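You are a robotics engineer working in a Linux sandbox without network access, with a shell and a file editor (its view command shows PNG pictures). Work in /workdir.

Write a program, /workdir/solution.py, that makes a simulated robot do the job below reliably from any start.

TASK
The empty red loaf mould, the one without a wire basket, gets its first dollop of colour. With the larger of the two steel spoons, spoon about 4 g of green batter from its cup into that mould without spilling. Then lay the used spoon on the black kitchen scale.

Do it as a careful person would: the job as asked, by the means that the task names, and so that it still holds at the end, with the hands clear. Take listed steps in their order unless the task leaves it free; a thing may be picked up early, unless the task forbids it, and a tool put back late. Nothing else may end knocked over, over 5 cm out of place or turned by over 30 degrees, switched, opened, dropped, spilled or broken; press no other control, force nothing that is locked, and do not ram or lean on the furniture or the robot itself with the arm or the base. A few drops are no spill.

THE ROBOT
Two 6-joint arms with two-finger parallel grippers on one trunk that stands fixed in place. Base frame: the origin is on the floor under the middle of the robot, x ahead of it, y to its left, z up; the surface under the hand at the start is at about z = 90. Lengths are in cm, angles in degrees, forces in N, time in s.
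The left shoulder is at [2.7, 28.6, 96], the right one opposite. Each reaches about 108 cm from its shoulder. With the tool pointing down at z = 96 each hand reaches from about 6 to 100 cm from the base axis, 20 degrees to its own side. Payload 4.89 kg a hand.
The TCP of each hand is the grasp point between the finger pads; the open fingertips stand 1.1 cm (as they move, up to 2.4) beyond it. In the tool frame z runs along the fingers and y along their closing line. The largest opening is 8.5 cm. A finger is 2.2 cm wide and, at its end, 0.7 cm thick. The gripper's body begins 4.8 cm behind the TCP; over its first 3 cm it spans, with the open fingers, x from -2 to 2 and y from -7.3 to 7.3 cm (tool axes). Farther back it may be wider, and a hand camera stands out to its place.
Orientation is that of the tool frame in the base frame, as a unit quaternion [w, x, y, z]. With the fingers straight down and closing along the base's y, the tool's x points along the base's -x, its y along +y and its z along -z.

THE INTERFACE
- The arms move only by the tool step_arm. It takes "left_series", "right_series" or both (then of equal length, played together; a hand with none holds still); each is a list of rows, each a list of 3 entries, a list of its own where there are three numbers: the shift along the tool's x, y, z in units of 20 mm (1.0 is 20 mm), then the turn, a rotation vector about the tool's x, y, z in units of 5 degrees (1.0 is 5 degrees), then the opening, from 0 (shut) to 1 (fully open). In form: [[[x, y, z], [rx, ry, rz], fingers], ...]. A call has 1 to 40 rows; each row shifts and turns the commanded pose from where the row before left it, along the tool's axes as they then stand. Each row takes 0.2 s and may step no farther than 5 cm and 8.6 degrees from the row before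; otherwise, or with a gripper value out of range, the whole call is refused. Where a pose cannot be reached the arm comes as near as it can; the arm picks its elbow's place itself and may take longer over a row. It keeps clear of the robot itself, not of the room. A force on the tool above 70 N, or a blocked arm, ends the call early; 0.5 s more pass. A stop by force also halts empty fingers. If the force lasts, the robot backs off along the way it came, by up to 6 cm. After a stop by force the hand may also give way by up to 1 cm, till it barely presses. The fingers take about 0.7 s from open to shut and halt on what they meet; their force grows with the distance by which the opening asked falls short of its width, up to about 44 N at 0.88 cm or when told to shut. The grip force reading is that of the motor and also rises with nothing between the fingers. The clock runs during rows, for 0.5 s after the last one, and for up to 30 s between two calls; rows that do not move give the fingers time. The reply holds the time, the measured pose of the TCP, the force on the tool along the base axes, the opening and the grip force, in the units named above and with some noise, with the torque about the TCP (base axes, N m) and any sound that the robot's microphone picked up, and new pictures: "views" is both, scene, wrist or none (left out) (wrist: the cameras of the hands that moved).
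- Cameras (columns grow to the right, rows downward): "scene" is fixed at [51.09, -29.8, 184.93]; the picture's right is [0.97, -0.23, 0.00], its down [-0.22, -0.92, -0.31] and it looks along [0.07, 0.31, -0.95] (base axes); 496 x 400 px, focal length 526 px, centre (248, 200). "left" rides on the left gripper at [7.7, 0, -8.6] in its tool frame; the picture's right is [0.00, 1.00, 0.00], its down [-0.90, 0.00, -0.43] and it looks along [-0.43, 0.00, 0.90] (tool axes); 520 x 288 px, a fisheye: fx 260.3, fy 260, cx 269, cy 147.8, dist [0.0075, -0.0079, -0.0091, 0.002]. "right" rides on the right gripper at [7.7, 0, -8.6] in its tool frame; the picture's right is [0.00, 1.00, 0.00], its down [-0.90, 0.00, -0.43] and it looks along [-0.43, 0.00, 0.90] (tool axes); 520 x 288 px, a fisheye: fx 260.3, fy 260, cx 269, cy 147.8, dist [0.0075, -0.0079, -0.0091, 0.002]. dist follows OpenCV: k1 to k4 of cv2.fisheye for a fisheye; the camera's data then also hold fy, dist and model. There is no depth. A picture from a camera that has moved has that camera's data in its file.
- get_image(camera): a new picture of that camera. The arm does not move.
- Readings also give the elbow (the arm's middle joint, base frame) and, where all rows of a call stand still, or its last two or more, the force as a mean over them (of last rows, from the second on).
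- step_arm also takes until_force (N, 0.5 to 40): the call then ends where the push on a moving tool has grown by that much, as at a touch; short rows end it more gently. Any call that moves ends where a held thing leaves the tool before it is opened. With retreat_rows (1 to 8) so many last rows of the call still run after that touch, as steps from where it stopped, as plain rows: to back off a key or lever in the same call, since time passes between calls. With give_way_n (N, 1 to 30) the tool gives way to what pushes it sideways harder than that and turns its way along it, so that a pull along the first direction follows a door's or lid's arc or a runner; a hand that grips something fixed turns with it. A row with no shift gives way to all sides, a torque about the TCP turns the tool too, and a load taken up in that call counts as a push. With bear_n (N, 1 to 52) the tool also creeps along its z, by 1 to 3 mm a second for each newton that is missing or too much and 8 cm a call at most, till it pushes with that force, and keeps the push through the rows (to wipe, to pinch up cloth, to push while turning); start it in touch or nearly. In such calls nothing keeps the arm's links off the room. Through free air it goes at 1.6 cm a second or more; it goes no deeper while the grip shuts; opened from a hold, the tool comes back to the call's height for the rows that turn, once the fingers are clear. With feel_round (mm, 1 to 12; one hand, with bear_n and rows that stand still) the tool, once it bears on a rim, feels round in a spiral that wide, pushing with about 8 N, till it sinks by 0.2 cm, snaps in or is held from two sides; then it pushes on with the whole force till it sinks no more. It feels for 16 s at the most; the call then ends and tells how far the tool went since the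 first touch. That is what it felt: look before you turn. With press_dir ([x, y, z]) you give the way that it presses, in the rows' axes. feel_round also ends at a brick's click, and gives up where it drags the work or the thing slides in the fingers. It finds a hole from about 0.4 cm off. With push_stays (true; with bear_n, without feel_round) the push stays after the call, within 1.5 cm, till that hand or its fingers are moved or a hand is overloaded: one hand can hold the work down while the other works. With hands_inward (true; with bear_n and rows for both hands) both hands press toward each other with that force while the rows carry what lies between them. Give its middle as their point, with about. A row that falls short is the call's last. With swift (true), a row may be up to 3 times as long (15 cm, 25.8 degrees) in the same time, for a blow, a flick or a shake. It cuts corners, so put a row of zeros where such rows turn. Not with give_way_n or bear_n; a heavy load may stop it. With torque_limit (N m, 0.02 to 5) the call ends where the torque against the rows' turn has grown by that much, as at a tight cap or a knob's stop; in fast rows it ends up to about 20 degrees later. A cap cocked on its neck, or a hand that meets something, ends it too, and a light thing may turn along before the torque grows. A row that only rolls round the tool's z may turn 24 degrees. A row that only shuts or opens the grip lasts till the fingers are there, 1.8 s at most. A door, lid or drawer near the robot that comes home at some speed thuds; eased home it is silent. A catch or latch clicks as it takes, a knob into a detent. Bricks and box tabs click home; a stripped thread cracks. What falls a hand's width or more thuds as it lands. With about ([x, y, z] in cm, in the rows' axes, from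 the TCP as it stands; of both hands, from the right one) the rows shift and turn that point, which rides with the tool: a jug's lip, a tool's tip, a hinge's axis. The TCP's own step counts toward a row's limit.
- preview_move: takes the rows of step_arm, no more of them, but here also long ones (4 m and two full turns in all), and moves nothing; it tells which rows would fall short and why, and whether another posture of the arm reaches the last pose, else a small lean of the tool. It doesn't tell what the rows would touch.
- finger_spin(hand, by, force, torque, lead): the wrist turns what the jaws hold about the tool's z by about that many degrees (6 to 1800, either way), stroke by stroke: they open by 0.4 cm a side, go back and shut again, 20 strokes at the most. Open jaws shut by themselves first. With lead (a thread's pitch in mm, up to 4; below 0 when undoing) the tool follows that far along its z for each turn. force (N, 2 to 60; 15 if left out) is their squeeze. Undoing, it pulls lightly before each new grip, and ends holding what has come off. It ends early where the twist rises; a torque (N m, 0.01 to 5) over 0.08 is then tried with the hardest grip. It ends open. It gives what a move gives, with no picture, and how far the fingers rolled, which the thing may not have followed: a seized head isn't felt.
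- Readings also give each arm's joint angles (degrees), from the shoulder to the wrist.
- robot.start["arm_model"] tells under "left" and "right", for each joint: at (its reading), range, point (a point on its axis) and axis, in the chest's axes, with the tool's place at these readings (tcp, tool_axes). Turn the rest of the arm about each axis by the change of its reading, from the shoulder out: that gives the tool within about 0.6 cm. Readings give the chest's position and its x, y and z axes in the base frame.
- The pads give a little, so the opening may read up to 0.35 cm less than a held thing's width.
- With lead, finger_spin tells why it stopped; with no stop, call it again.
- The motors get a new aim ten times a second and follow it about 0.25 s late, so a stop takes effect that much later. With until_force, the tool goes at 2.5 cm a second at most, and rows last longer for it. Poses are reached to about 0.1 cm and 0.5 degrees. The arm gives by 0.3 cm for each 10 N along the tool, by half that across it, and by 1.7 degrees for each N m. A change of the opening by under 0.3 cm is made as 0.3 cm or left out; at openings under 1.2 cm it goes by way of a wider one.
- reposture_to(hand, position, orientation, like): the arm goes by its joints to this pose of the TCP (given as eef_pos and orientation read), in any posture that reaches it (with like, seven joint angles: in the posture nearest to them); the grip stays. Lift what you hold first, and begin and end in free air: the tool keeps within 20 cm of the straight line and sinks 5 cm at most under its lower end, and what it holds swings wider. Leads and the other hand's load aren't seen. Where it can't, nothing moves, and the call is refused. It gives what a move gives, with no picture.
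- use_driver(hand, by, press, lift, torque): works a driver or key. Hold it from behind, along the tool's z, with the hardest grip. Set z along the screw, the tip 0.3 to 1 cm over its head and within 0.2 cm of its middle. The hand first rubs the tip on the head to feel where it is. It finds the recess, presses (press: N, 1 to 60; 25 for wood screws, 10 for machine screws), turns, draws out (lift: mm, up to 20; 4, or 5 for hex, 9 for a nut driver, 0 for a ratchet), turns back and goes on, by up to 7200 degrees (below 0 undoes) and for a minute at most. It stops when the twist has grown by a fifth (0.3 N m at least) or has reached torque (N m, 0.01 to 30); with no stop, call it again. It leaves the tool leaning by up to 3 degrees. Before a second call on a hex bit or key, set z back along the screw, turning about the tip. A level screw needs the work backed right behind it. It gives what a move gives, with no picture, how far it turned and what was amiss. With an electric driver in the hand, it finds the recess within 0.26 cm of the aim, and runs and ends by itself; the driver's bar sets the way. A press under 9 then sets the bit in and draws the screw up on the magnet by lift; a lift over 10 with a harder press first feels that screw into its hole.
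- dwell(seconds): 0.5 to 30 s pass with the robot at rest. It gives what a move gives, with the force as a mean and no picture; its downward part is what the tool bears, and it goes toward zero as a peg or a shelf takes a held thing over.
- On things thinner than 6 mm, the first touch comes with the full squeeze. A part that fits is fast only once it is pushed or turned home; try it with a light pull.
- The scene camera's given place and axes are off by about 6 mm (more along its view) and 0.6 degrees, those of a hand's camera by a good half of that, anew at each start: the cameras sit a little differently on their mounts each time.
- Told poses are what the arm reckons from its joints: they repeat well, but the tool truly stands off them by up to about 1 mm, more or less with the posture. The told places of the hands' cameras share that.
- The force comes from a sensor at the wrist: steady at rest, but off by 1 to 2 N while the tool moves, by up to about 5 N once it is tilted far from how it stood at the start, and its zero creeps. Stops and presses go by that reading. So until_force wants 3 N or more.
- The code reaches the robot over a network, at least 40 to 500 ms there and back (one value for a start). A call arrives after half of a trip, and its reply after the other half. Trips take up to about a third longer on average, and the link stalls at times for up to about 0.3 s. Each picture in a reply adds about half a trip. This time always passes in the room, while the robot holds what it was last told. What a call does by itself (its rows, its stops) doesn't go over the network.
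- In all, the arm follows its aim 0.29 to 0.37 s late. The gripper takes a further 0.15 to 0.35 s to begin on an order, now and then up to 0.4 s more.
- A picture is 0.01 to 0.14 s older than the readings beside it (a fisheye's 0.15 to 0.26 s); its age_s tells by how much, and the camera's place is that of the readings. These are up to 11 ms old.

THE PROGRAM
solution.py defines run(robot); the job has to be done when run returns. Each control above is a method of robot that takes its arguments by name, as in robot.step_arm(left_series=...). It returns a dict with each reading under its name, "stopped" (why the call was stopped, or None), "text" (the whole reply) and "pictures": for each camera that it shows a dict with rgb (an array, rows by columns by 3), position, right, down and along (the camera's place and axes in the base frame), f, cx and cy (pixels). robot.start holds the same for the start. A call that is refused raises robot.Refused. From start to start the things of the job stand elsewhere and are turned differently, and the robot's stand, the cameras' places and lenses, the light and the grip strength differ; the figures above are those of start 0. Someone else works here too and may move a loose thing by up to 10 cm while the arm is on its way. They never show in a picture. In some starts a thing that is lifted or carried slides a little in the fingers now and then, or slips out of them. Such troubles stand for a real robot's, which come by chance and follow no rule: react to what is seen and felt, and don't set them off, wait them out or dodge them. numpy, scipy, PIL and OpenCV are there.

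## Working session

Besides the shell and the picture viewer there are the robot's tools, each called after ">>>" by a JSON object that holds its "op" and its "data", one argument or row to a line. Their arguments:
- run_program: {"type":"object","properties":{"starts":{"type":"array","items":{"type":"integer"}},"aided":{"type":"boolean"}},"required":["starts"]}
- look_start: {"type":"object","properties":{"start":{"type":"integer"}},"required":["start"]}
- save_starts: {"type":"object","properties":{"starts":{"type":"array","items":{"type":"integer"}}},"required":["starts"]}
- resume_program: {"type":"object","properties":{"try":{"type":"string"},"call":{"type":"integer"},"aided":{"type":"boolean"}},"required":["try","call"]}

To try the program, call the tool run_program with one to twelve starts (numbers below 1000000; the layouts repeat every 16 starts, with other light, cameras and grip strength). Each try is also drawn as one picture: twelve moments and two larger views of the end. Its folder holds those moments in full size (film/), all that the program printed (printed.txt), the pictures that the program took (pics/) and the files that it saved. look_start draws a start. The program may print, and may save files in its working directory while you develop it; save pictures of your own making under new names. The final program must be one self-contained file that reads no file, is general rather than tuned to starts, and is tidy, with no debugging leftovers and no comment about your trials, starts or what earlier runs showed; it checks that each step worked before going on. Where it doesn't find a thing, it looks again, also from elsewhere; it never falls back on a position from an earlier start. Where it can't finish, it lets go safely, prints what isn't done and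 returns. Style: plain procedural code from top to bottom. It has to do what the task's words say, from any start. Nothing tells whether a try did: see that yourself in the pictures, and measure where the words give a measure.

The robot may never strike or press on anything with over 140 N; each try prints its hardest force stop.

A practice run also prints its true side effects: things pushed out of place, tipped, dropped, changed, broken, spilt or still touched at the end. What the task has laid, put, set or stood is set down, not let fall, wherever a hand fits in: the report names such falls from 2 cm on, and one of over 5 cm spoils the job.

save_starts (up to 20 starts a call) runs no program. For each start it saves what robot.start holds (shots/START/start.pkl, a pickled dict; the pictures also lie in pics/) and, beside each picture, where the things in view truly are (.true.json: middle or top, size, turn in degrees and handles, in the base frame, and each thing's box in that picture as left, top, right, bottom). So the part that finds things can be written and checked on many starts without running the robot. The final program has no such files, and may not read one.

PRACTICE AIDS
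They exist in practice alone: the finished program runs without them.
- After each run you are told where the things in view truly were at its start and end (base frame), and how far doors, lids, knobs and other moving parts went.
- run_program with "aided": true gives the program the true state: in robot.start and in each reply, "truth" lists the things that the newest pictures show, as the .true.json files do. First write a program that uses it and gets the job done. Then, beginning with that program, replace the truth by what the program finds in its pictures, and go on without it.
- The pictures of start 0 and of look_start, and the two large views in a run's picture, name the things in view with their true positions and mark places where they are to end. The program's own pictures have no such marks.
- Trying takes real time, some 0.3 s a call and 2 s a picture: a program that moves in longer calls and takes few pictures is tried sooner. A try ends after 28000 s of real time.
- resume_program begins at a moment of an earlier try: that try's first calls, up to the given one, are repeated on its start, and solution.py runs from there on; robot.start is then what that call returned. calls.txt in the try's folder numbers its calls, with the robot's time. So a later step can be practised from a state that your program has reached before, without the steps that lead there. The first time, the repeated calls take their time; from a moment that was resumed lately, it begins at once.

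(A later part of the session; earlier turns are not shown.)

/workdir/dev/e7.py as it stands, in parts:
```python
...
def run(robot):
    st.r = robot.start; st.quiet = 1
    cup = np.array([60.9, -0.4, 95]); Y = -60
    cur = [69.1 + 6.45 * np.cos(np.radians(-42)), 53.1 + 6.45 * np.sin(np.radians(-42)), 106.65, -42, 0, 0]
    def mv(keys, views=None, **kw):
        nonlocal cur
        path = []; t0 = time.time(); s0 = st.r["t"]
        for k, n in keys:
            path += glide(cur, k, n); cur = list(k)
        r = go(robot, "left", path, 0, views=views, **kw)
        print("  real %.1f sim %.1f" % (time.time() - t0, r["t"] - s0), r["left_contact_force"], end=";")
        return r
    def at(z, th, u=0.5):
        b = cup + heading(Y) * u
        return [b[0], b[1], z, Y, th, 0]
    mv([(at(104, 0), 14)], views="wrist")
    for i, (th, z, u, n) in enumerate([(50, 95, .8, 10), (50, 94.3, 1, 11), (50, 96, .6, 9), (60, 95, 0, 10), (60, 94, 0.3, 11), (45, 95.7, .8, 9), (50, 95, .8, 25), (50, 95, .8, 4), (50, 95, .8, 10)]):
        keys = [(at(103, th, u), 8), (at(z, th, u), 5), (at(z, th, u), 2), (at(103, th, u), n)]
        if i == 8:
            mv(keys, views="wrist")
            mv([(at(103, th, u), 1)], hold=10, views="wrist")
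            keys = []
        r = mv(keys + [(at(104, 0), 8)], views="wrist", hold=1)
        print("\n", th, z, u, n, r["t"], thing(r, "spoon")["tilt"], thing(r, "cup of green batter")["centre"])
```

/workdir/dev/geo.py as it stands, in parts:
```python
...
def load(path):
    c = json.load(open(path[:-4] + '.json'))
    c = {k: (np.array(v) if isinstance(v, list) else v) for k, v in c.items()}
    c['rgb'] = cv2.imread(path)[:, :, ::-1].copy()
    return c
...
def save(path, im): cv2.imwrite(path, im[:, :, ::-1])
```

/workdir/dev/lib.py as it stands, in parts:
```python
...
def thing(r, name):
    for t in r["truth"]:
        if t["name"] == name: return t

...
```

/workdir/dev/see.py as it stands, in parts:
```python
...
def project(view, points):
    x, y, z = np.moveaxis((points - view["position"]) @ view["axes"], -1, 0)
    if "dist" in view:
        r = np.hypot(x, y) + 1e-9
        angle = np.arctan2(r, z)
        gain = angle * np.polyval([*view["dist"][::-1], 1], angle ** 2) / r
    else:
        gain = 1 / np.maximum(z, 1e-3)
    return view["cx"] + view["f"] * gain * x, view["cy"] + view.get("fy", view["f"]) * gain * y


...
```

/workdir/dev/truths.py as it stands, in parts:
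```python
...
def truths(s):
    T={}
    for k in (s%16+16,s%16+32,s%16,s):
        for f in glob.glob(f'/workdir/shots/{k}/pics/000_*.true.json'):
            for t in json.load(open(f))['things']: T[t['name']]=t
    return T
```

```bash
cd /workdir; cat > dev/p1_see.py <<'E'
"""Spoons about 4 g of green batter into the empty loaf mould, then lays the spoon on the kitchen scale.

Lengths are in cm and angles in degrees. A pose is a 4 x 4 matrix; a place is (x, y, yaw) on the counter.
"""
import cv2
import numpy as np
from scipy import fft
from scipy.spatial.transform import Rotation

COUNTER = 90.0


# ---------------------------------------------------------------- geometry

def frame(position=(0, 0, 0), yaw=0.0, pitch=0.0, roll=0.0):
    """A pose, or a stack of them; positive pitch dips the x axis."""
    angles = np.stack(np.broadcast_arrays(yaw, pitch, roll), -1)
    pose = np.zeros(np.broadcast_shapes(np.shape(position)[:-1], angles.shape[:-1]) + (4, 4))
    pose[..., :3, :3] = Rotation.from_euler("ZYX", angles, degrees=True).as_matrix()
    pose[..., :3, 3], pose[..., 3, 3] = position, 1
    return pose


def standing(place, floor=COUNTER):
    """The pose of a thing that stands at a place, or a stack of them."""
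    place = np.asarray(place, float)
    return frame(place * [1, 1, 0] + [0, 0, floor], place[..., 2])


def carried(pose, points):
    """Points given in a pose's own axes, in the base frame."""
    return points @ pose[..., :3, :3].swapaxes(-1, -2) + pose[..., None, :3, 3]


def outline(corners, spacing):
    """Evenly spaced points along a polyline, and a second set a little farther along it."""
    corners = np.asarray(corners, float)
    steps = np.diff(corners, axis=0)
    ends = np.r_[0, np.cumsum(np.linalg.norm(steps, axis=1))]
    at = np.arange(spacing / 2, ends[-1], spacing)
    piece = np.searchsorted(ends, at) - 1
    tangents = steps[piece] / np.diff(ends)[piece, None]
    points = corners[piece] + tangents * (at - ends[piece])[:, None]
    return np.stack([points, points + 0.1 * tangents])


def both_sides(corners, spacing):
    half = outline(corners, spacing)
    return np.concatenate([half, half * [1, -1, 1]], axis=1)


def half_oval(length, width, z, x=0.0, taper=0.0):
    angle = np.linspace(0, np.pi, 25)
    return np.column_stack([x + length / 2 * np.cos(angle), width / 2 * np.sin(angle) * (1 - taper * np.cos(angle)), np.full(25, z)])


def box_edges(length, width, z, corner):
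    a, b = length / 2, width / 2
    ends = [outline([[x, corner - b, z], [x, b - corner, z]], 0.4) for x in (-a, a)]
    return [both_sides([[corner - a, b, z], [a - corner, b, z]], 0.6), np.concatenate(ends, axis=1)]


def patch(length, width, z, x=0.0):
    xs, ys = np.meshgrid(np.linspace(-0.5, 0.5, 13) * length + x, np.linspace(-0.5, 0.5, 5) * width)
    return np.column_stack([xs.ravel(), ys.ravel(), np.full(xs.size, z)])


# ---------------------------------------------------------------- what the things look like
# Each has its edges, in parts that must all match, and areas that must show a certain kind of surface.

SPOON_BOWL = both_sides(half_oval(5.9, 3.8, 1.6, x=6.47, taper=0.14)[:-2], 0.25)
SPOON_HANDLE = both_sides([[-9.4, 0, 0.3], [-9.3, 0.35, 0.3], [-8.9, 0.56, 0.25], [-6.5, 0.57, 0.2], [-5, 0.52, 0.4],
                           [-3, 0.44, 0.75], [0, 0.3, 1.35], [2, 0.24, 1.7], [3, 0.27, 1.65]], 0.3)
SPOON_HALO = both_sides([[-11, 0, 0], [-10.5, 1.8, 0], [2, 1.8, 0], [4.5, 3.4, 0], [9, 3.2, 0], [11.2, 1.2, 0], [11.2, 0, 0]], 0.6)[0]

SPOON = dict(name="large spoon", top=1.2, yaws=range(0, 360, 4), least=0.3, edges=[SPOON_BOWL, SPOON_HANDLE],
             areas=[("steel", patch(17, 0.4, 1.2)), ("counter", SPOON_HALO)])
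CUP = dict(name="cup of green batter", top=10.0, yaws=[0], least=0.3, edges=[both_sides(half_oval(8.64, 8.64, 10.0), 0.3)],
           areas=[("green", patch(5, 5, 7.5))])
MOULD = dict(name="empty mould", top=9.5, yaws=range(0, 180, 2), least=0.45, edges=box_edges(30.8, 10.4, 9.5, 0.2),
             areas=[("red", patch(28, 8, 9.5))])
SCALE = dict(name="kitchen scale", top=1.8, yaws=range(0, 180, 2), least=0.3, edges=box_edges(22, 17, 1.6, 2.0),
             areas=[("black", patch(19, 14, 1.8))])

OPEN_PADS = np.concatenate([both_sides([[1.1, 4.97, 1], [1.1, 4.26, 1], [-1.1, 4.26, 1], [-1.1, 4.26, -2.6]], 0.15),
                            both_sides([[1.1, 4.44, 1], [1.1, 4.44, -2.6], [1.1, 4.97, -2.6], [1.1, 4.97, 1]], 0.15)], axis=1)


# ---------------------------------------------------------------- seeing

def ramp(value, zero, one):
    return np.clip((value - zero) / (one - zero), 0, 1)


def project(view, points):
    x, y, z = np.moveaxis((points - view["position"]) @ view["axes"], -1, 0)
    if "dist" in view:
        radius = np.hypot(x, y) + 1e-9
        angle = np.arctan2(radius, z)
        gain = angle * np.polyval([*view["dist"][::-1], 1], angle ** 2) / radius
    else:
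        gain = 1 / np.maximum(z, 1e-3)
    return view["cx"] + view["f"] * gain * x, view["cy"] + view.get("fy", view["f"]) * gain * y


def sample(image, u, v):
    flat = [np.asarray(c, np.float32).reshape(-1, np.shape(c)[-1]) for c in (u, v)]
    return cv2.remap(np.asarray(image, np.float32), *flat, cv2.INTER_LINEAR).reshape(np.shape(u) + image.shape[2:])


def edge_field(rgb, valid):
    """Per pixel the cosine and sine of twice the edge's direction, fading where the contrast is only grain."""
    smooth = cv2.GaussianBlur(np.sqrt(rgb + 4), (0, 0), 0.8)
    gx, gy = cv2.Sobel(smooth, cv2.CV_32F, 1, 0), cv2.Sobel(smooth, cv2.CV_32F, 0, 1)
    xx, yy, xy = (gx * gx).sum(-1), (gy * gy).sum(-1), (gx * gy).sum(-1)
    grain = 6 * np.median((xx + yy)[valid]) if valid.any() else 1.0
    return (np.dstack([yy - xx, -2 * xy]) * (valid / (xx + yy + grain + 1e-3))[..., None]).astype(np.float32)


def make_view(picture, hidden=None):
    """A picture with its colours balanced on the grey counter, its edges, and maps of the kinds of surface."""
    rgb = picture["rgb"].astype(np.float32)
    v, u = np.indices(rgb.shape[:2])
    valid = (np.minimum(u, u[:, ::-1]) > 1) & (np.minimum(v, v[::-1]) > 1)
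    if "dist" in picture:
        valid &= np.hypot(u - picture["cx"], v - picture["cy"]) < 272
    if hidden is not None:
        valid &= ~hidden
    greys = rgb[valid & (rgb.min(-1) > 0.65 * rgb.max(-1)) & (rgb.min(-1) > 45) & (rgb.max(-1) < 240)]
    if len(greys) > 500:
        rgb = rgb * np.float32(128 / np.median(greys, axis=0))
    field = edge_field(rgb, valid)
    r, g, b = np.moveaxis(rgb, -1, 0)
    green = ramp((g - np.maximum(r, b)) / (g + 12), 0.12, 0.27)
    red = ramp((r - g) / (r + 6), 0.15, 0.3) * (b > 0.8 * g - 3)
    grey = ramp(np.ptp(rgb, axis=-1) / (rgb.max(-1) + 20), 0.33, 0.2)
    black = ramp(rgb.max(-1), 96, 64) * (1 - red)
    plain = ramp(cv2.GaussianBlur(np.linalg.norm(field, axis=-1), (0, 0), 1.5), 0.6, 0.35)
    kinds = dict(green=green, red=red, black=black, steel=np.maximum(grey, green), counter=plain * grey * ramp(g, 45, 70))
    return dict(picture, axes=np.column_stack([picture["right"], picture["down"], picture["along"]]), rgb=rgb, field=field,
                valid=valid.astype(np.float32), kinds={name: np.float32(kind * valid) for name, kind in kinds.items()})


def edge_score(view, edges, poses):
    """For each pose, how well the picture's edges run along those of `edges` that are in sight."""
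    (u, v), (u2, v2) = (project(view, carried(poses, points)) for points in edges)
    angle = 2 * np.arctan2(v2 - v, u2 - u)
    field = sample(view["field"], u, v)
    along = field[..., 0] * np.cos(angle) + field[..., 1] * np.sin(angle)
    return along.mean(-1) / np.maximum(sample(view["valid"], u, v).mean(-1), 0.3)


def area_share(view, kind, points, poses):
    u, v = project(view, carried(poses, points))
    return sample(view["kinds"][kind], u, v).mean(-1) / np.maximum(sample(view["valid"], u, v).mean(-1), 0.3)


def climb(score, start, spread, count=250):
    """The best-scoring parameters near `start` and their score, by ever narrower random search."""
    random = np.random.default_rng(0)
    best, spread = np.array(start, float), np.array(spread, float)
    for _ in range(7):
        tries = np.vstack([best, best + spread * random.normal(size=(count, len(best)))])
        scores = score(tries)
        order = np.argsort(-scores)
        best, spread = tries[order[0]], 0.35 * spread + 0.5 * tries[order[:count // 15]].std(0)
    return best, scores[order[0]]


def refine(view, thing, guess, floor=COUNTER):
    """The place near `guess` where a thing matches the view best, and how well."""
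    def score(places):
        poses = standing(places, floor)
        parts = [np.maximum(edge_score(view, part, poses), 0.01) for part in thing["edges"]]
        shares = [area_share(view, kind, points, poses) for kind, points in thing["areas"]]
        return np.prod(parts, axis=0) ** (1 / len(parts)) * np.prod(shares, axis=0)

    return climb(score, guess, [0.35, 0.35, 1.5 * (len(thing["yaws"]) > 1)])


def find(view, thing, centre, reach, floor=COUNTER):
    """The three best matches of a thing within `reach` (x, y) of `centre`, as (place, score), best first."""
    cell, size = 0.25, max(np.abs(part[0, :, :2]).max() for part in thing["edges"]) + 3
    xs, ys = (c + np.arange(-r - size, r + size, cell) for c, r in zip(centre, reach))
    grid = np.dstack([*np.meshgrid(xs, ys), np.full((len(ys), len(xs)), floor + thing["top"])])
    u, v = project(view, grid)
    valid = cv2.erode(sample(view["valid"], u, v), np.ones((5, 5))) > 0.99
    shape = [fft.next_fast_len(n) for n in valid.shape]
    edges = fft.fft2(edge_field(sample(view["rgb"], u, v), valid).view(np.complex64)[..., 0], shape)
    kinds = {kind: fft.fft2(np.where(valid, sample(view["kinds"][kind], u, v), 0.5), shape) for kind, _ in thing["areas"]}

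    def correlate(spectrum, points, weights):
        stencil = np.zeros(shape, np.complex64)
        np.add.at(stencil, tuple(np.round(points[:, 1::-1].T / cell).astype(int)), weights / len(points))
        return np.maximum(fft.ifft2(spectrum * np.conj(fft.fft2(stencil))).real[:len(ys), :len(xs)], 0.01)

    best, best_yaw = np.zeros(valid.shape), np.zeros(valid.shape)
    for yaw in thing["yaws"]:
        turn = frame(yaw=yaw)
        parts = [correlate(edges, p, ((q - p) @ [10, 10j, 0]) ** 2) for p, q in (carried(turn, part) for part in thing["edges"])]
        shares = [correlate(kinds[kind], carried(turn, points), 1.0) for kind, points in thing["areas"]]
        score = np.prod(parts, axis=0) ** (1 / len(parts)) * np.prod(shares, axis=0)
        best, best_yaw = np.maximum(best, score), np.where(score > best, yaw, best_yaw)
    best[(np.abs(grid[..., :2] - centre[:2]) > reach).any(-1)] = 0
    found = []
    for _ in range(3):
        peak = np.unravel_index(best.argmax(), best.shape)
        found.append(refine(view, thing, [*grid[peak][:2], best_yaw[peak]], floor))
        best[np.linalg.norm(grid - grid[peak], axis=-1) < 3] = 0
    return sorted(found, key=lambda match: -match[1])
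E
cat > dev/t_scene.py <<'E'
import sys, pickle, json, time
sys.path.insert(0,'dev'); from truths import truths
exec(open('dev/p1_see.py').read())
np.set_printoptions(precision=1, suppress=True, linewidth=200)
names={'large spoon':'spoon','cup of green batter':'cup of green batter','empty mould':'empty loaf mould','kitchen scale':'kitchen scale'}
for s in range(int(sys.argv[1]),int(sys.argv[2])):
    d=pickle.load(open(f'shots/{s}/start.pkl','rb'))
    T=truths(s)
    v=make_view(d['pictures']['scene']); out=f'{s:2d} '; t0=time.time()
    for th in [eval(a) for a in sys.argv[3:]]:
        t=T[names[th['name']]]
        f=find(v,th,np.array([75,15]),(30,60))
        e=[np.hypot(*(p[:2]-t['centre'][:2])) for p,_ in f]
        k=next((i for i in range(len(f)) if e[i]<3.5),None)
        other=next(((sc,p) for (p,sc),ee in zip(f,e) if ee>3.5),(0,''))
        if k is None: out+=f"| {th['name']} MISS best {f[0][1]:.2f} {f[0][0]}"; continue
        per=360 if th is SPOON else 1 if th is CUP else 180
        dy=(f[k][0][2]-t['yaw']-(90 if th is SCALE else 0)+per/2)%per-per/2
        out+=f"| #{k} {f[k][1]:.2f}/{other[0]:.2f} e{e[k]:.1f} y{dy:4.0f} {other[1]}"
    print(out,f'{time.time()-t0:.1f}s',flush=True)
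E
export OMP_NUM_THREADS=1 OPENBLAS_NUM_THREADS=1; (python3 dev/t_scene.py 0 28 SPOON > /tmp/a.txt & python3 dev/t_scene.py 28 56 SPOON > /tmp/b.txt; wait); paste /tmp/a.txt /tmp/b.txt
```

```text
 0 | #0 0.55/0.27 e1.4 y   1 [ 53.   34.8 284.6] 3.1s	28 | #0 0.35/0.29 e1.8 y  -5 [ 59.2  43.  280.9] 3.3s
 1 | #0 0.55/0.31 e0.6 y   0 [57.5 67.7 80. ] 3.0s	29 | #0 0.35/0.31 e1.7 y   1 [ 51.1  51.6 300.6] 2.9s
 2 | #0 0.45/0.29 e2.2 y  -1 [51.8 -6.2 43.6] 2.8s	30 | #0 0.67/0.30 e1.2 y  -1 [ 57.7 -35.9  82.6] 2.6s
 3 | #0 0.59/0.27 e1.1 y  -1 [59.1 44.3 76.6] 2.1s	31 | #0 0.35/0.27 e1.8 y  -7 [ 44.8 -17.6  90.2] 3.0s
 4 | #0 0.75/0.29 e1.0 y   0 [ 59.   55.1 282.3] 2.1s	32 | #0 0.48/0.34 e1.1 y   1 [53.4 42.1 78.9] 3.2s
 5 | #0 0.37/0.31 e0.6 y  -4 [ 46.  -29.8  61.4] 2.1s	33 | #0 0.52/0.31 e0.1 y   1 [ 64.3 -21.7 280.4] 2.9s
 6 | #0 0.48/0.31 e1.3 y  -1 [ 59.2  35.7 279. ] 3.1s	34 | #0 0.39/0.38 e0.4 y  -2 [ 93.  -41.8  10. ] 2.6s
 7 | #0 0.67/0.27 e1.5 y  -0 [ 64.2 -26.8 281.1] 3.2s	35 | #0 0.60/0.31 e0.9 y  -1 [ 64.  -21.6 280.7] 2.8s
 8 | #2 0.34/0.38 e0.5 y  -0 [100.2 -37.5   9.3] 2.9s	36 | #0 0.54/0.35 e1.3 y   1 [ 99.9 -38.1  10.1] 2.9s
 9 | #1 0.42/0.44 e1.3 y   0 [104.7 -21.2 351.6] 2.4s	37 | #0 0.33/0.26 e0.3 y  -5 [ 98.4 -35.7   2.1] 2.4s
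10 | #0 0.47/0.41 e1.6 y   1 [104.5 -14.2 353.9] 2.5s	38 | #0 0.54/0.30 e0.9 y  -1 [ 63.7 -30.8 280.7] 2.2s
11 | #0 0.26/0.25 e0.7 y  -6 [ 63.8 -25.8 283.8] 3.3s	39 | #0 0.44/0.32 e0.8 y   0 [ 57.6  25.9 279.9] 2.6s
12 | #0 0.39/0.29 e1.8 y  -1 [ 58.8  19.6 270.3] 3.2s	40 | #0 0.55/0.35 e0.5 y  -1 [ 99.5 -38.4   9.4] 2.5s
13 | #0 0.42/0.31 e0.3 y   1 [ 64.1 -36.9  82.3] 3.1s	41 | #0 0.55/0.41 e0.4 y  -1 [ 50.9 -24.9 261.9] 3.2s
14 | #0 0.59/0.31 e0.5 y  -1 [ 98.3 -36.5   2.7] 3.2s	42 | #1 0.46/0.48 e1.5 y   2 [ 52.4 -19.4 274.4] 3.1s
15 | #1 0.31/0.38 e2.0 y  -5 [ 59.   39.5 280.8] 3.2s	43 | #1 0.31/0.31 e0.1 y   0 [ 57.9  36.2 279. ] 3.2s
16 | #0 0.56/0.37 e0.6 y   1 [ 52.  -36.1 266.2] 3.1s	44 | #0 0.33/0.28 e0.6 y  -2 [57.8  6.4 88.1] 3.2s
17 | #0 0.48/0.30 e1.4 y   3 [57.3 35.5 79.6] 3.2s	45 | #1 0.31/0.38 e0.4 y   0 [53.2 67.7  0.4] 3.0s
18 | #1 0.38/0.45 e1.2 y  -5 [104.2 -24.3 354.6] 3.3s	46 | #0 0.57/0.31 e1.4 y  -1 [56.3 52.  81.9] 3.2s
19 | #0 0.53/0.33 e0.9 y   2 [ 58.6  59.4 280.9] 3.0s	47 | #0 0.43/0.31 e1.0 y  -2 [ 53.2 -36.   63. ] 3.2s
20 | #0 0.63/0.29 e1.4 y  -0 [ 98.1 -36.8   1.7] 3.0s	48 | large spoon MISS best 0.33 [ 45.3 -18.3 270.6] 3.3s
21 | #0 0.42/0.29 e1.3 y  -4 [ 56.   48.2 272.3] 3.3s	49 | #0 0.57/0.33 e0.4 y   0 [ 58.5  60.7 280.3] 3.0s
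22 | #0 0.51/0.29 e0.5 y  -0 [ 58.4  33.8 280. ] 3.1s	50 | #2 0.24/0.30 e0.6 y   9 [104.  -25.6 351.9] 2.8s
23 | #0 0.47/0.39 e0.3 y  -0 [ 99.8 -37.9   9.8] 3.2s	51 | #0 0.51/0.31 e1.8 y  -0 [49.1 73.  -2.4] 3.1s
24 | #0 0.39/0.33 e0.6 y  -1 [57.6 59.7 79.1] 3.3s	52 | #0 0.62/0.45 e1.8 y   0 [56.7 25.4 85.9] 2.9s
25 | #0 0.36/0.31 e1.9 y   1 [54.2 25.6 78.1] 3.3s	53 | #0 0.36/0.29 e0.7 y  -3 [ 75.6 -34.9  12.2] 3.1s
26 | #0 0.55/0.33 e1.8 y   1 [52.1 35.8 79.6] 3.4s	54 | #0 0.46/0.28 e1.4 y   1 [ 63.7 -30.2 282.1] 3.1s
27 | #0 0.42/0.36 e1.2 y  -5 [ 48.4  38.9 297.2] 2.7s	55 | #0 0.39/0.34 e0.3 y  -2 [57.5 17.5 76.9] 3.2s
```

```bash
cd /workdir; cat > dev/v_sp.py <<'E'
import sys, pickle
sys.path.insert(0,'dev'); from truths import truths; import geo
exec(open('dev/p1_see.py').read())
out=[]
for s in map(int,sys.argv[1:]):
    d=pickle.load(open(f'shots/{s}/start.pkl','rb')); t=truths(s)['spoon']
    v=make_view(d['pictures']['scene'])
    xs,ys=np.meshgrid(np.arange(-13,13,0.07),np.arange(5,-5,-0.07))
    P=carried(standing([*t['centre'][:2],t['yaw']]),np.dstack([xs,ys,0*xs+1.2]).reshape(-1,3)).reshape(*xs.shape,3)
    im=np.clip(sample(v['rgb'],*project(v,P)),0,255).astype(np.uint8)
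    cv2.putText(im,str(s),(3,15),0,.5,(255,255,0)); out.append(im)
geo.save('v/a.png',np.vstack([np.hstack(out[i:i+4]) for i in range(0,len(out),4)]))
E
python3 dev/v_sp.py 5 8 11 12 15 18 21 25 27 28 29 31 34 37 43 44 45 48 50 53 4 7 30 52
```

```text
(no output)
```

View /workdir/v/a.png

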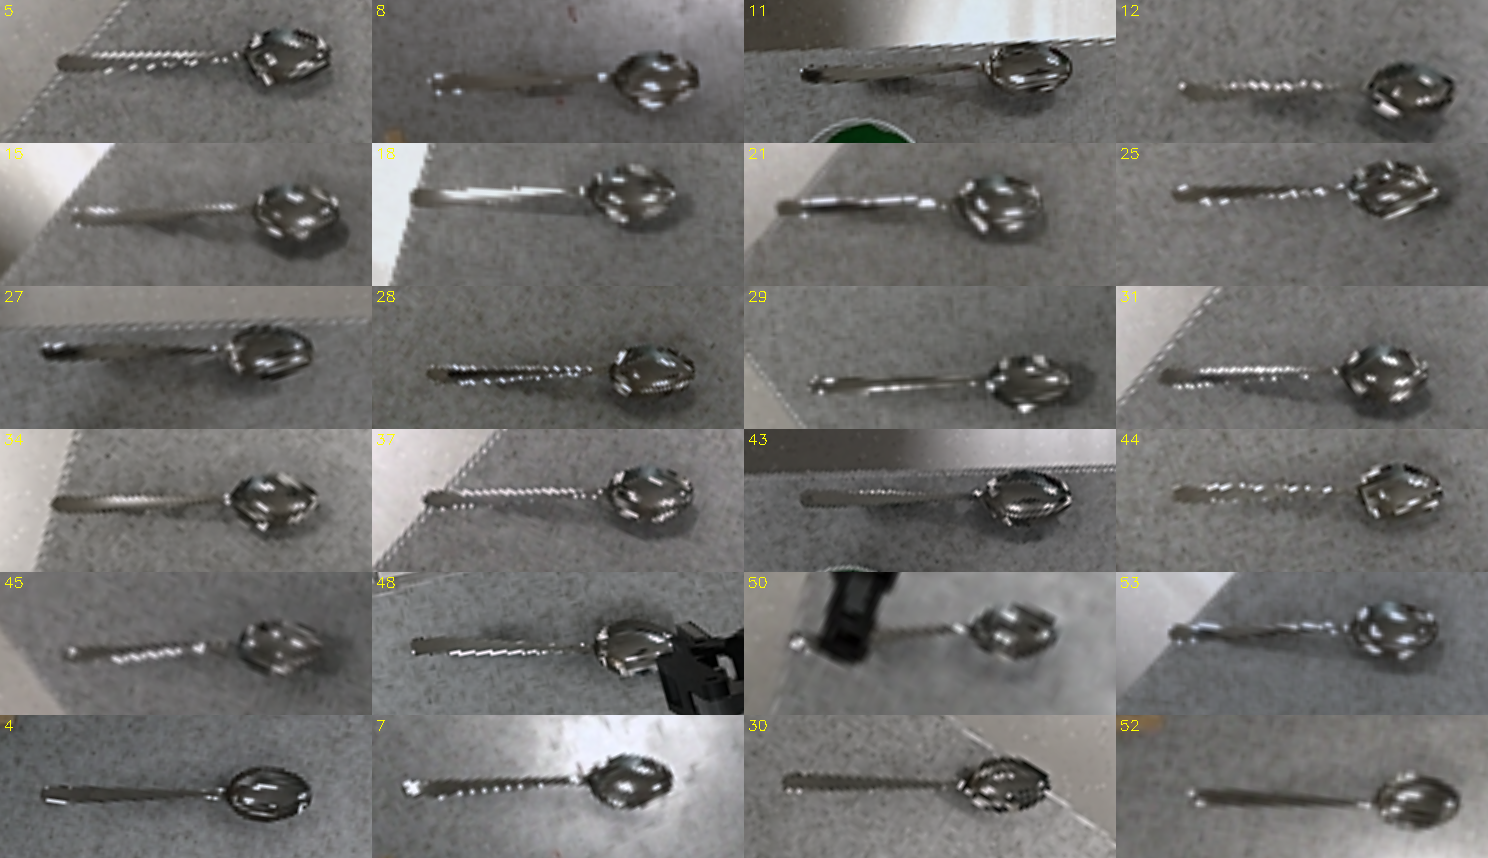

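```bash
cd /workdir; python3 - <<'E'
import re
s=open('dev/p1_see.py').read()
s=s.replace('''areas=[("steel", patch(17, 0.4, 1.2)), ("counter", SPOON_HALO)])''','''areas=[("steel", patch(17, 0.4, 1.2)), ("glinting", SPOON_INSIDE), ("counter", SPOON_HALO)])''')
s=s.replace('''SPOON_HALO =''','''SPOON_INSIDE = both_sides(half_oval(4.8, 2.9, 1.5, x=6.47), 0.3)[0]
SPOON_HALO =''')
s=s.replace('''def edge_field(rgb, valid):
    """Per pixel the cosine and sine of twice the edge's direction, fading where the contrast is only grain."""''','''def edge_field(rgb, valid, faintest=6):
    """Per pixel the cosine and sine of twice the edge's direction, fading where the contrast is only grain."""''')
s=s.replace("grain = 6 * np.median","grain = faintest * np.median")
s=s.replace('''    kinds = dict(green=green, red=red, black=black, steel=np.maximum(grey, green), counter=plain * grey * ramp(g, 45, 70))''','''    glinting = ramp(cv2.GaussianBlur(np.linalg.norm(edge_field(rgb, valid, 30), axis=-1), (0, 0), 1.5), 0.15, 0.5)
    kinds = dict(green=green, red=red, black=black, steel=np.maximum(grey, green), glinting=glinting, counter=plain * grey * ramp(g, 45, 70))''')
open('dev/p1_see.py','w').write(s)
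E
export OMP_NUM_THREADS=1 OPENBLAS_NUM_THREADS=1; (python3 dev/t_scene.py 0 28 SPOON > /tmp/a.txt & python3 dev/t_scene.py 28 56 SPOON > /tmp/b.txt; wait); paste /tmp/a.txt /tmp/b.txt | sed 's/ [0-9.]*s\b//g'
```

```text
 0 | #0 0.51/0.23 e1.4 y   1 [ 53.   34.7 284.4]	28 | #0 0.34/0.21 e1.2 y   1 [ 65.1 -26.  279.6]
 1 | #0 0.50/0.30 e0.6 y   0 [ 97.8 -31.5  11.6]	29 | #0 0.33/0.26 e1.7 y   1 [ 51.3  51.  299.3]
 2 | #0 0.43/0.22 e2.2 y  -1 [ 46.   32.1 140.3]	30 | #0 0.67/0.37 e1.2 y  -1 [ 97.7 -37.9  10. ]
 3 | #0 0.57/0.21 e1.1 y  -1 [ 64.3 -21.7 283.4]	31 | #0 0.24/0.21 e2.1 y  -7 [ 44.8  38.4 138.4]
 4 | #0 0.69/0.22 e1.0 y   0 [ 65.2 -26.2 281.5]	32 | #0 0.45/0.38 e0.9 y  -1 [105.6 -20.  349.9]
 5 | #0 0.36/0.28 e0.7 y   0 [ 46.  -29.8  61.2]	33 | #0 0.52/0.25 e0.2 y   1 [ 64.3 -21.6 279.5]
 6 | #0 0.36/0.22 e1.6 y   4 [ 98.7 -42.5   0.2]	34 | #0 0.37/0.34 e0.4 y  -2 [ 92.9 -41.8  10.2]
 7 | #0 0.66/0.24 e1.6 y  -0 [ 99.1  55.8 228.3]	35 | #0 0.57/0.27 e0.9 y  -1 [ 64.  -21.5 280.3]
 8 | #0 0.33/0.33 e0.5 y  -0 [100.  -37.6   9.6]	36 | #0 0.54/0.32 e1.3 y   1 [ 99.9 -38.1  10.6]
 9 | #0 0.43/0.40 e1.0 y   3 [104.  -21.1 350.3]	37 | #0 0.30/0.22 e0.8 y   0 [ 51.4  26.  172.2]
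10 | #0 0.47/0.39 e1.6 y   1 [104.  -14.2 348.5]	38 | #0 0.53/0.24 e0.9 y  -1 [ 63.6 -30.7 280.5]
11 | #0 0.38/0.28 e0.7 y   1 [ 58.   35.7 280.9]	39 | #0 0.44/0.23 e0.8 y   0 [ 63.9 -26.1 281.6]
12 | #0 0.34/0.23 e1.8 y  -0 [ 65.2 -26.4 278.3]	40 | #0 0.52/0.29 e0.5 y  -2 [ 99.3 -38.4   9.6]
13 | #0 0.38/0.30 e0.3 y   0 [103.9 -31.8  10.9]	41 | #0 0.51/0.33 e0.4 y  -1 [ 50.9 -24.9 261.7]
14 | #0 0.57/0.31 e0.5 y  -1 [ 56.1 -12.4 264.2]	42 | #1 0.45/0.48 e1.5 y   2 [ 52.4 -19.4 274.4]
15 | #0 0.26/0.24 e1.9 y  -6 [ 65.3 -30.9 280.3]	43 | #1 0.27/0.30 e1.0 y  -4 [ 57.9  35.7 278.2]
16 | #0 0.52/0.30 e0.9 y   1 [ 51.8 -35.8 276.3]	44 | #0 0.27/0.23 e0.7 y   2 [ 64.7 -25.  280.9]
17 | #0 0.47/0.23 e1.4 y   3 [ 64.  -23.1 280.6]	45 | #0 0.28/0.23 e0.3 y  -2 [ 69.3 -21.8 279.7]
18 | #1 0.34/0.41 e2.1 y  -2 [103.4 -24.2 350.3]	46 | #0 0.55/0.27 e1.4 y  -1 [56.5 51.9 84.7]
19 | #0 0.51/0.32 e0.9 y   2 [100.4 -32.6  10.5]	47 | #0 0.38/0.31 e0.7 y  -0 [ 53.1 -36.2  63.5]
20 | #0 0.59/0.22 e1.4 y  -0 [ 63.1 -27.  279.9]	48 | #1 0.35/0.39 e1.3 y   1 [103.8 -21.7 349.4]
21 | #0 0.33/0.23 e2.3 y  -1 [ 63.2 -26.5 280.3]	49 | #0 0.52/0.32 e0.4 y   0 [ 98.8 -31.   10.3]
22 | #0 0.48/0.23 e0.5 y   0 [ 65.1 -32.  279.7]	50 | #2 0.24/0.28 e0.6 y   9 [104.1 -25.6 352.1]
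23 | #0 0.45/0.32 e0.4 y  -0 [ 98.5 -38.   10.2]	51 | #0 0.51/0.25 e1.7 y  -0 [ 64.8 -22.  279.3]
24 | #0 0.35/0.30 e0.6 y  -0 [ 96.8 -36.8   9.4]	52 | #0 0.61/0.44 e2.1 y  -1 [56.7 25.4 85.5]
25 | #0 0.36/0.23 e1.9 y   1 [53.5 32.6 94.8]	53 | #0 0.32/0.24 e0.8 y  -2 [ 63.1 -26.  279.9]
26 | #0 0.52/0.21 e1.8 y   1 [ 58.7 -22.4 280.4]	54 | #0 0.46/0.24 e1.4 y   1 [ 63.7 -30.2 281.6]
27 | #0 0.42/0.31 e1.3 y  -5 [ 48.5  38.7 297.1]	55 | #0 0.34/0.24 e0.2 y  -2 [ 63.7 -27.3 279.6]
```

```bash
cd /workdir; cat > dev/mosaic.py <<'E'
import sys, pickle
sys.path.insert(0,'dev'); from truths import truths; import geo
exec(open('dev/p1_see.py').read())
L=[]
xs,ys=np.meshgrid(np.arange(-30,70,0.15),np.arange(130,-60,-0.15),indexing='ij')
for s in range(56):
    d=pickle.load(open(f'shots/{s}/start.pkl','rb')); c=truths(s)['kitchen scale']['centre']
    v=make_view(d['pictures']['scene'])
    P=np.dstack([xs+c[0],ys+c[1],0*xs+90]); u,w=project(v,P)
    im=sample(v['rgb'],u,w); im[sample(v['valid'],u,w)<.99]=np.nan; L.append(im[::-1].astype(np.float16))
M=np.concatenate([np.nanmedian(np.array([l[i:i+50] for l in L],np.float32),axis=0) for i in range(0,len(L[0]),50)])
im=np.clip(np.nan_to_num(M),0,255).astype(np.uint8).copy()
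for x in range(-20,70,10):
    cv2.putText(im,str(x),(2,int((70-x)/.15)),0,.4,(255,255,0))
    for y in range(-50,130,10): cv2.circle(im,(int((130-y)/.15),int((70-x)/.15)),2,(255,255,0),-1)
for y in range(-50,130,10): cv2.putText(im,str(y),(int((130-y)/.15),660),0,.4,(255,255,0))
for s in range(16):
    T=truths(s); c=T['kitchen scale']['centre']; t=T['spoon']; a=np.radians(t['yaw'])
    p=[(int((130-(t['centre'][1]-c[1]+k*np.sin(a)))/.15),int((70-(t['centre'][0]-c[0]+k*np.cos(a)))/.15)) for k in (-9.4,9.4)]
    cv2.line(im,*p,(0,255,255),1); cv2.circle(im,p[1],4,(0,255,255),1)
geo.save('v/a.png',im)
E
python3 dev/mosaic.py 2>/dev/null
```

```text
(no output)
```

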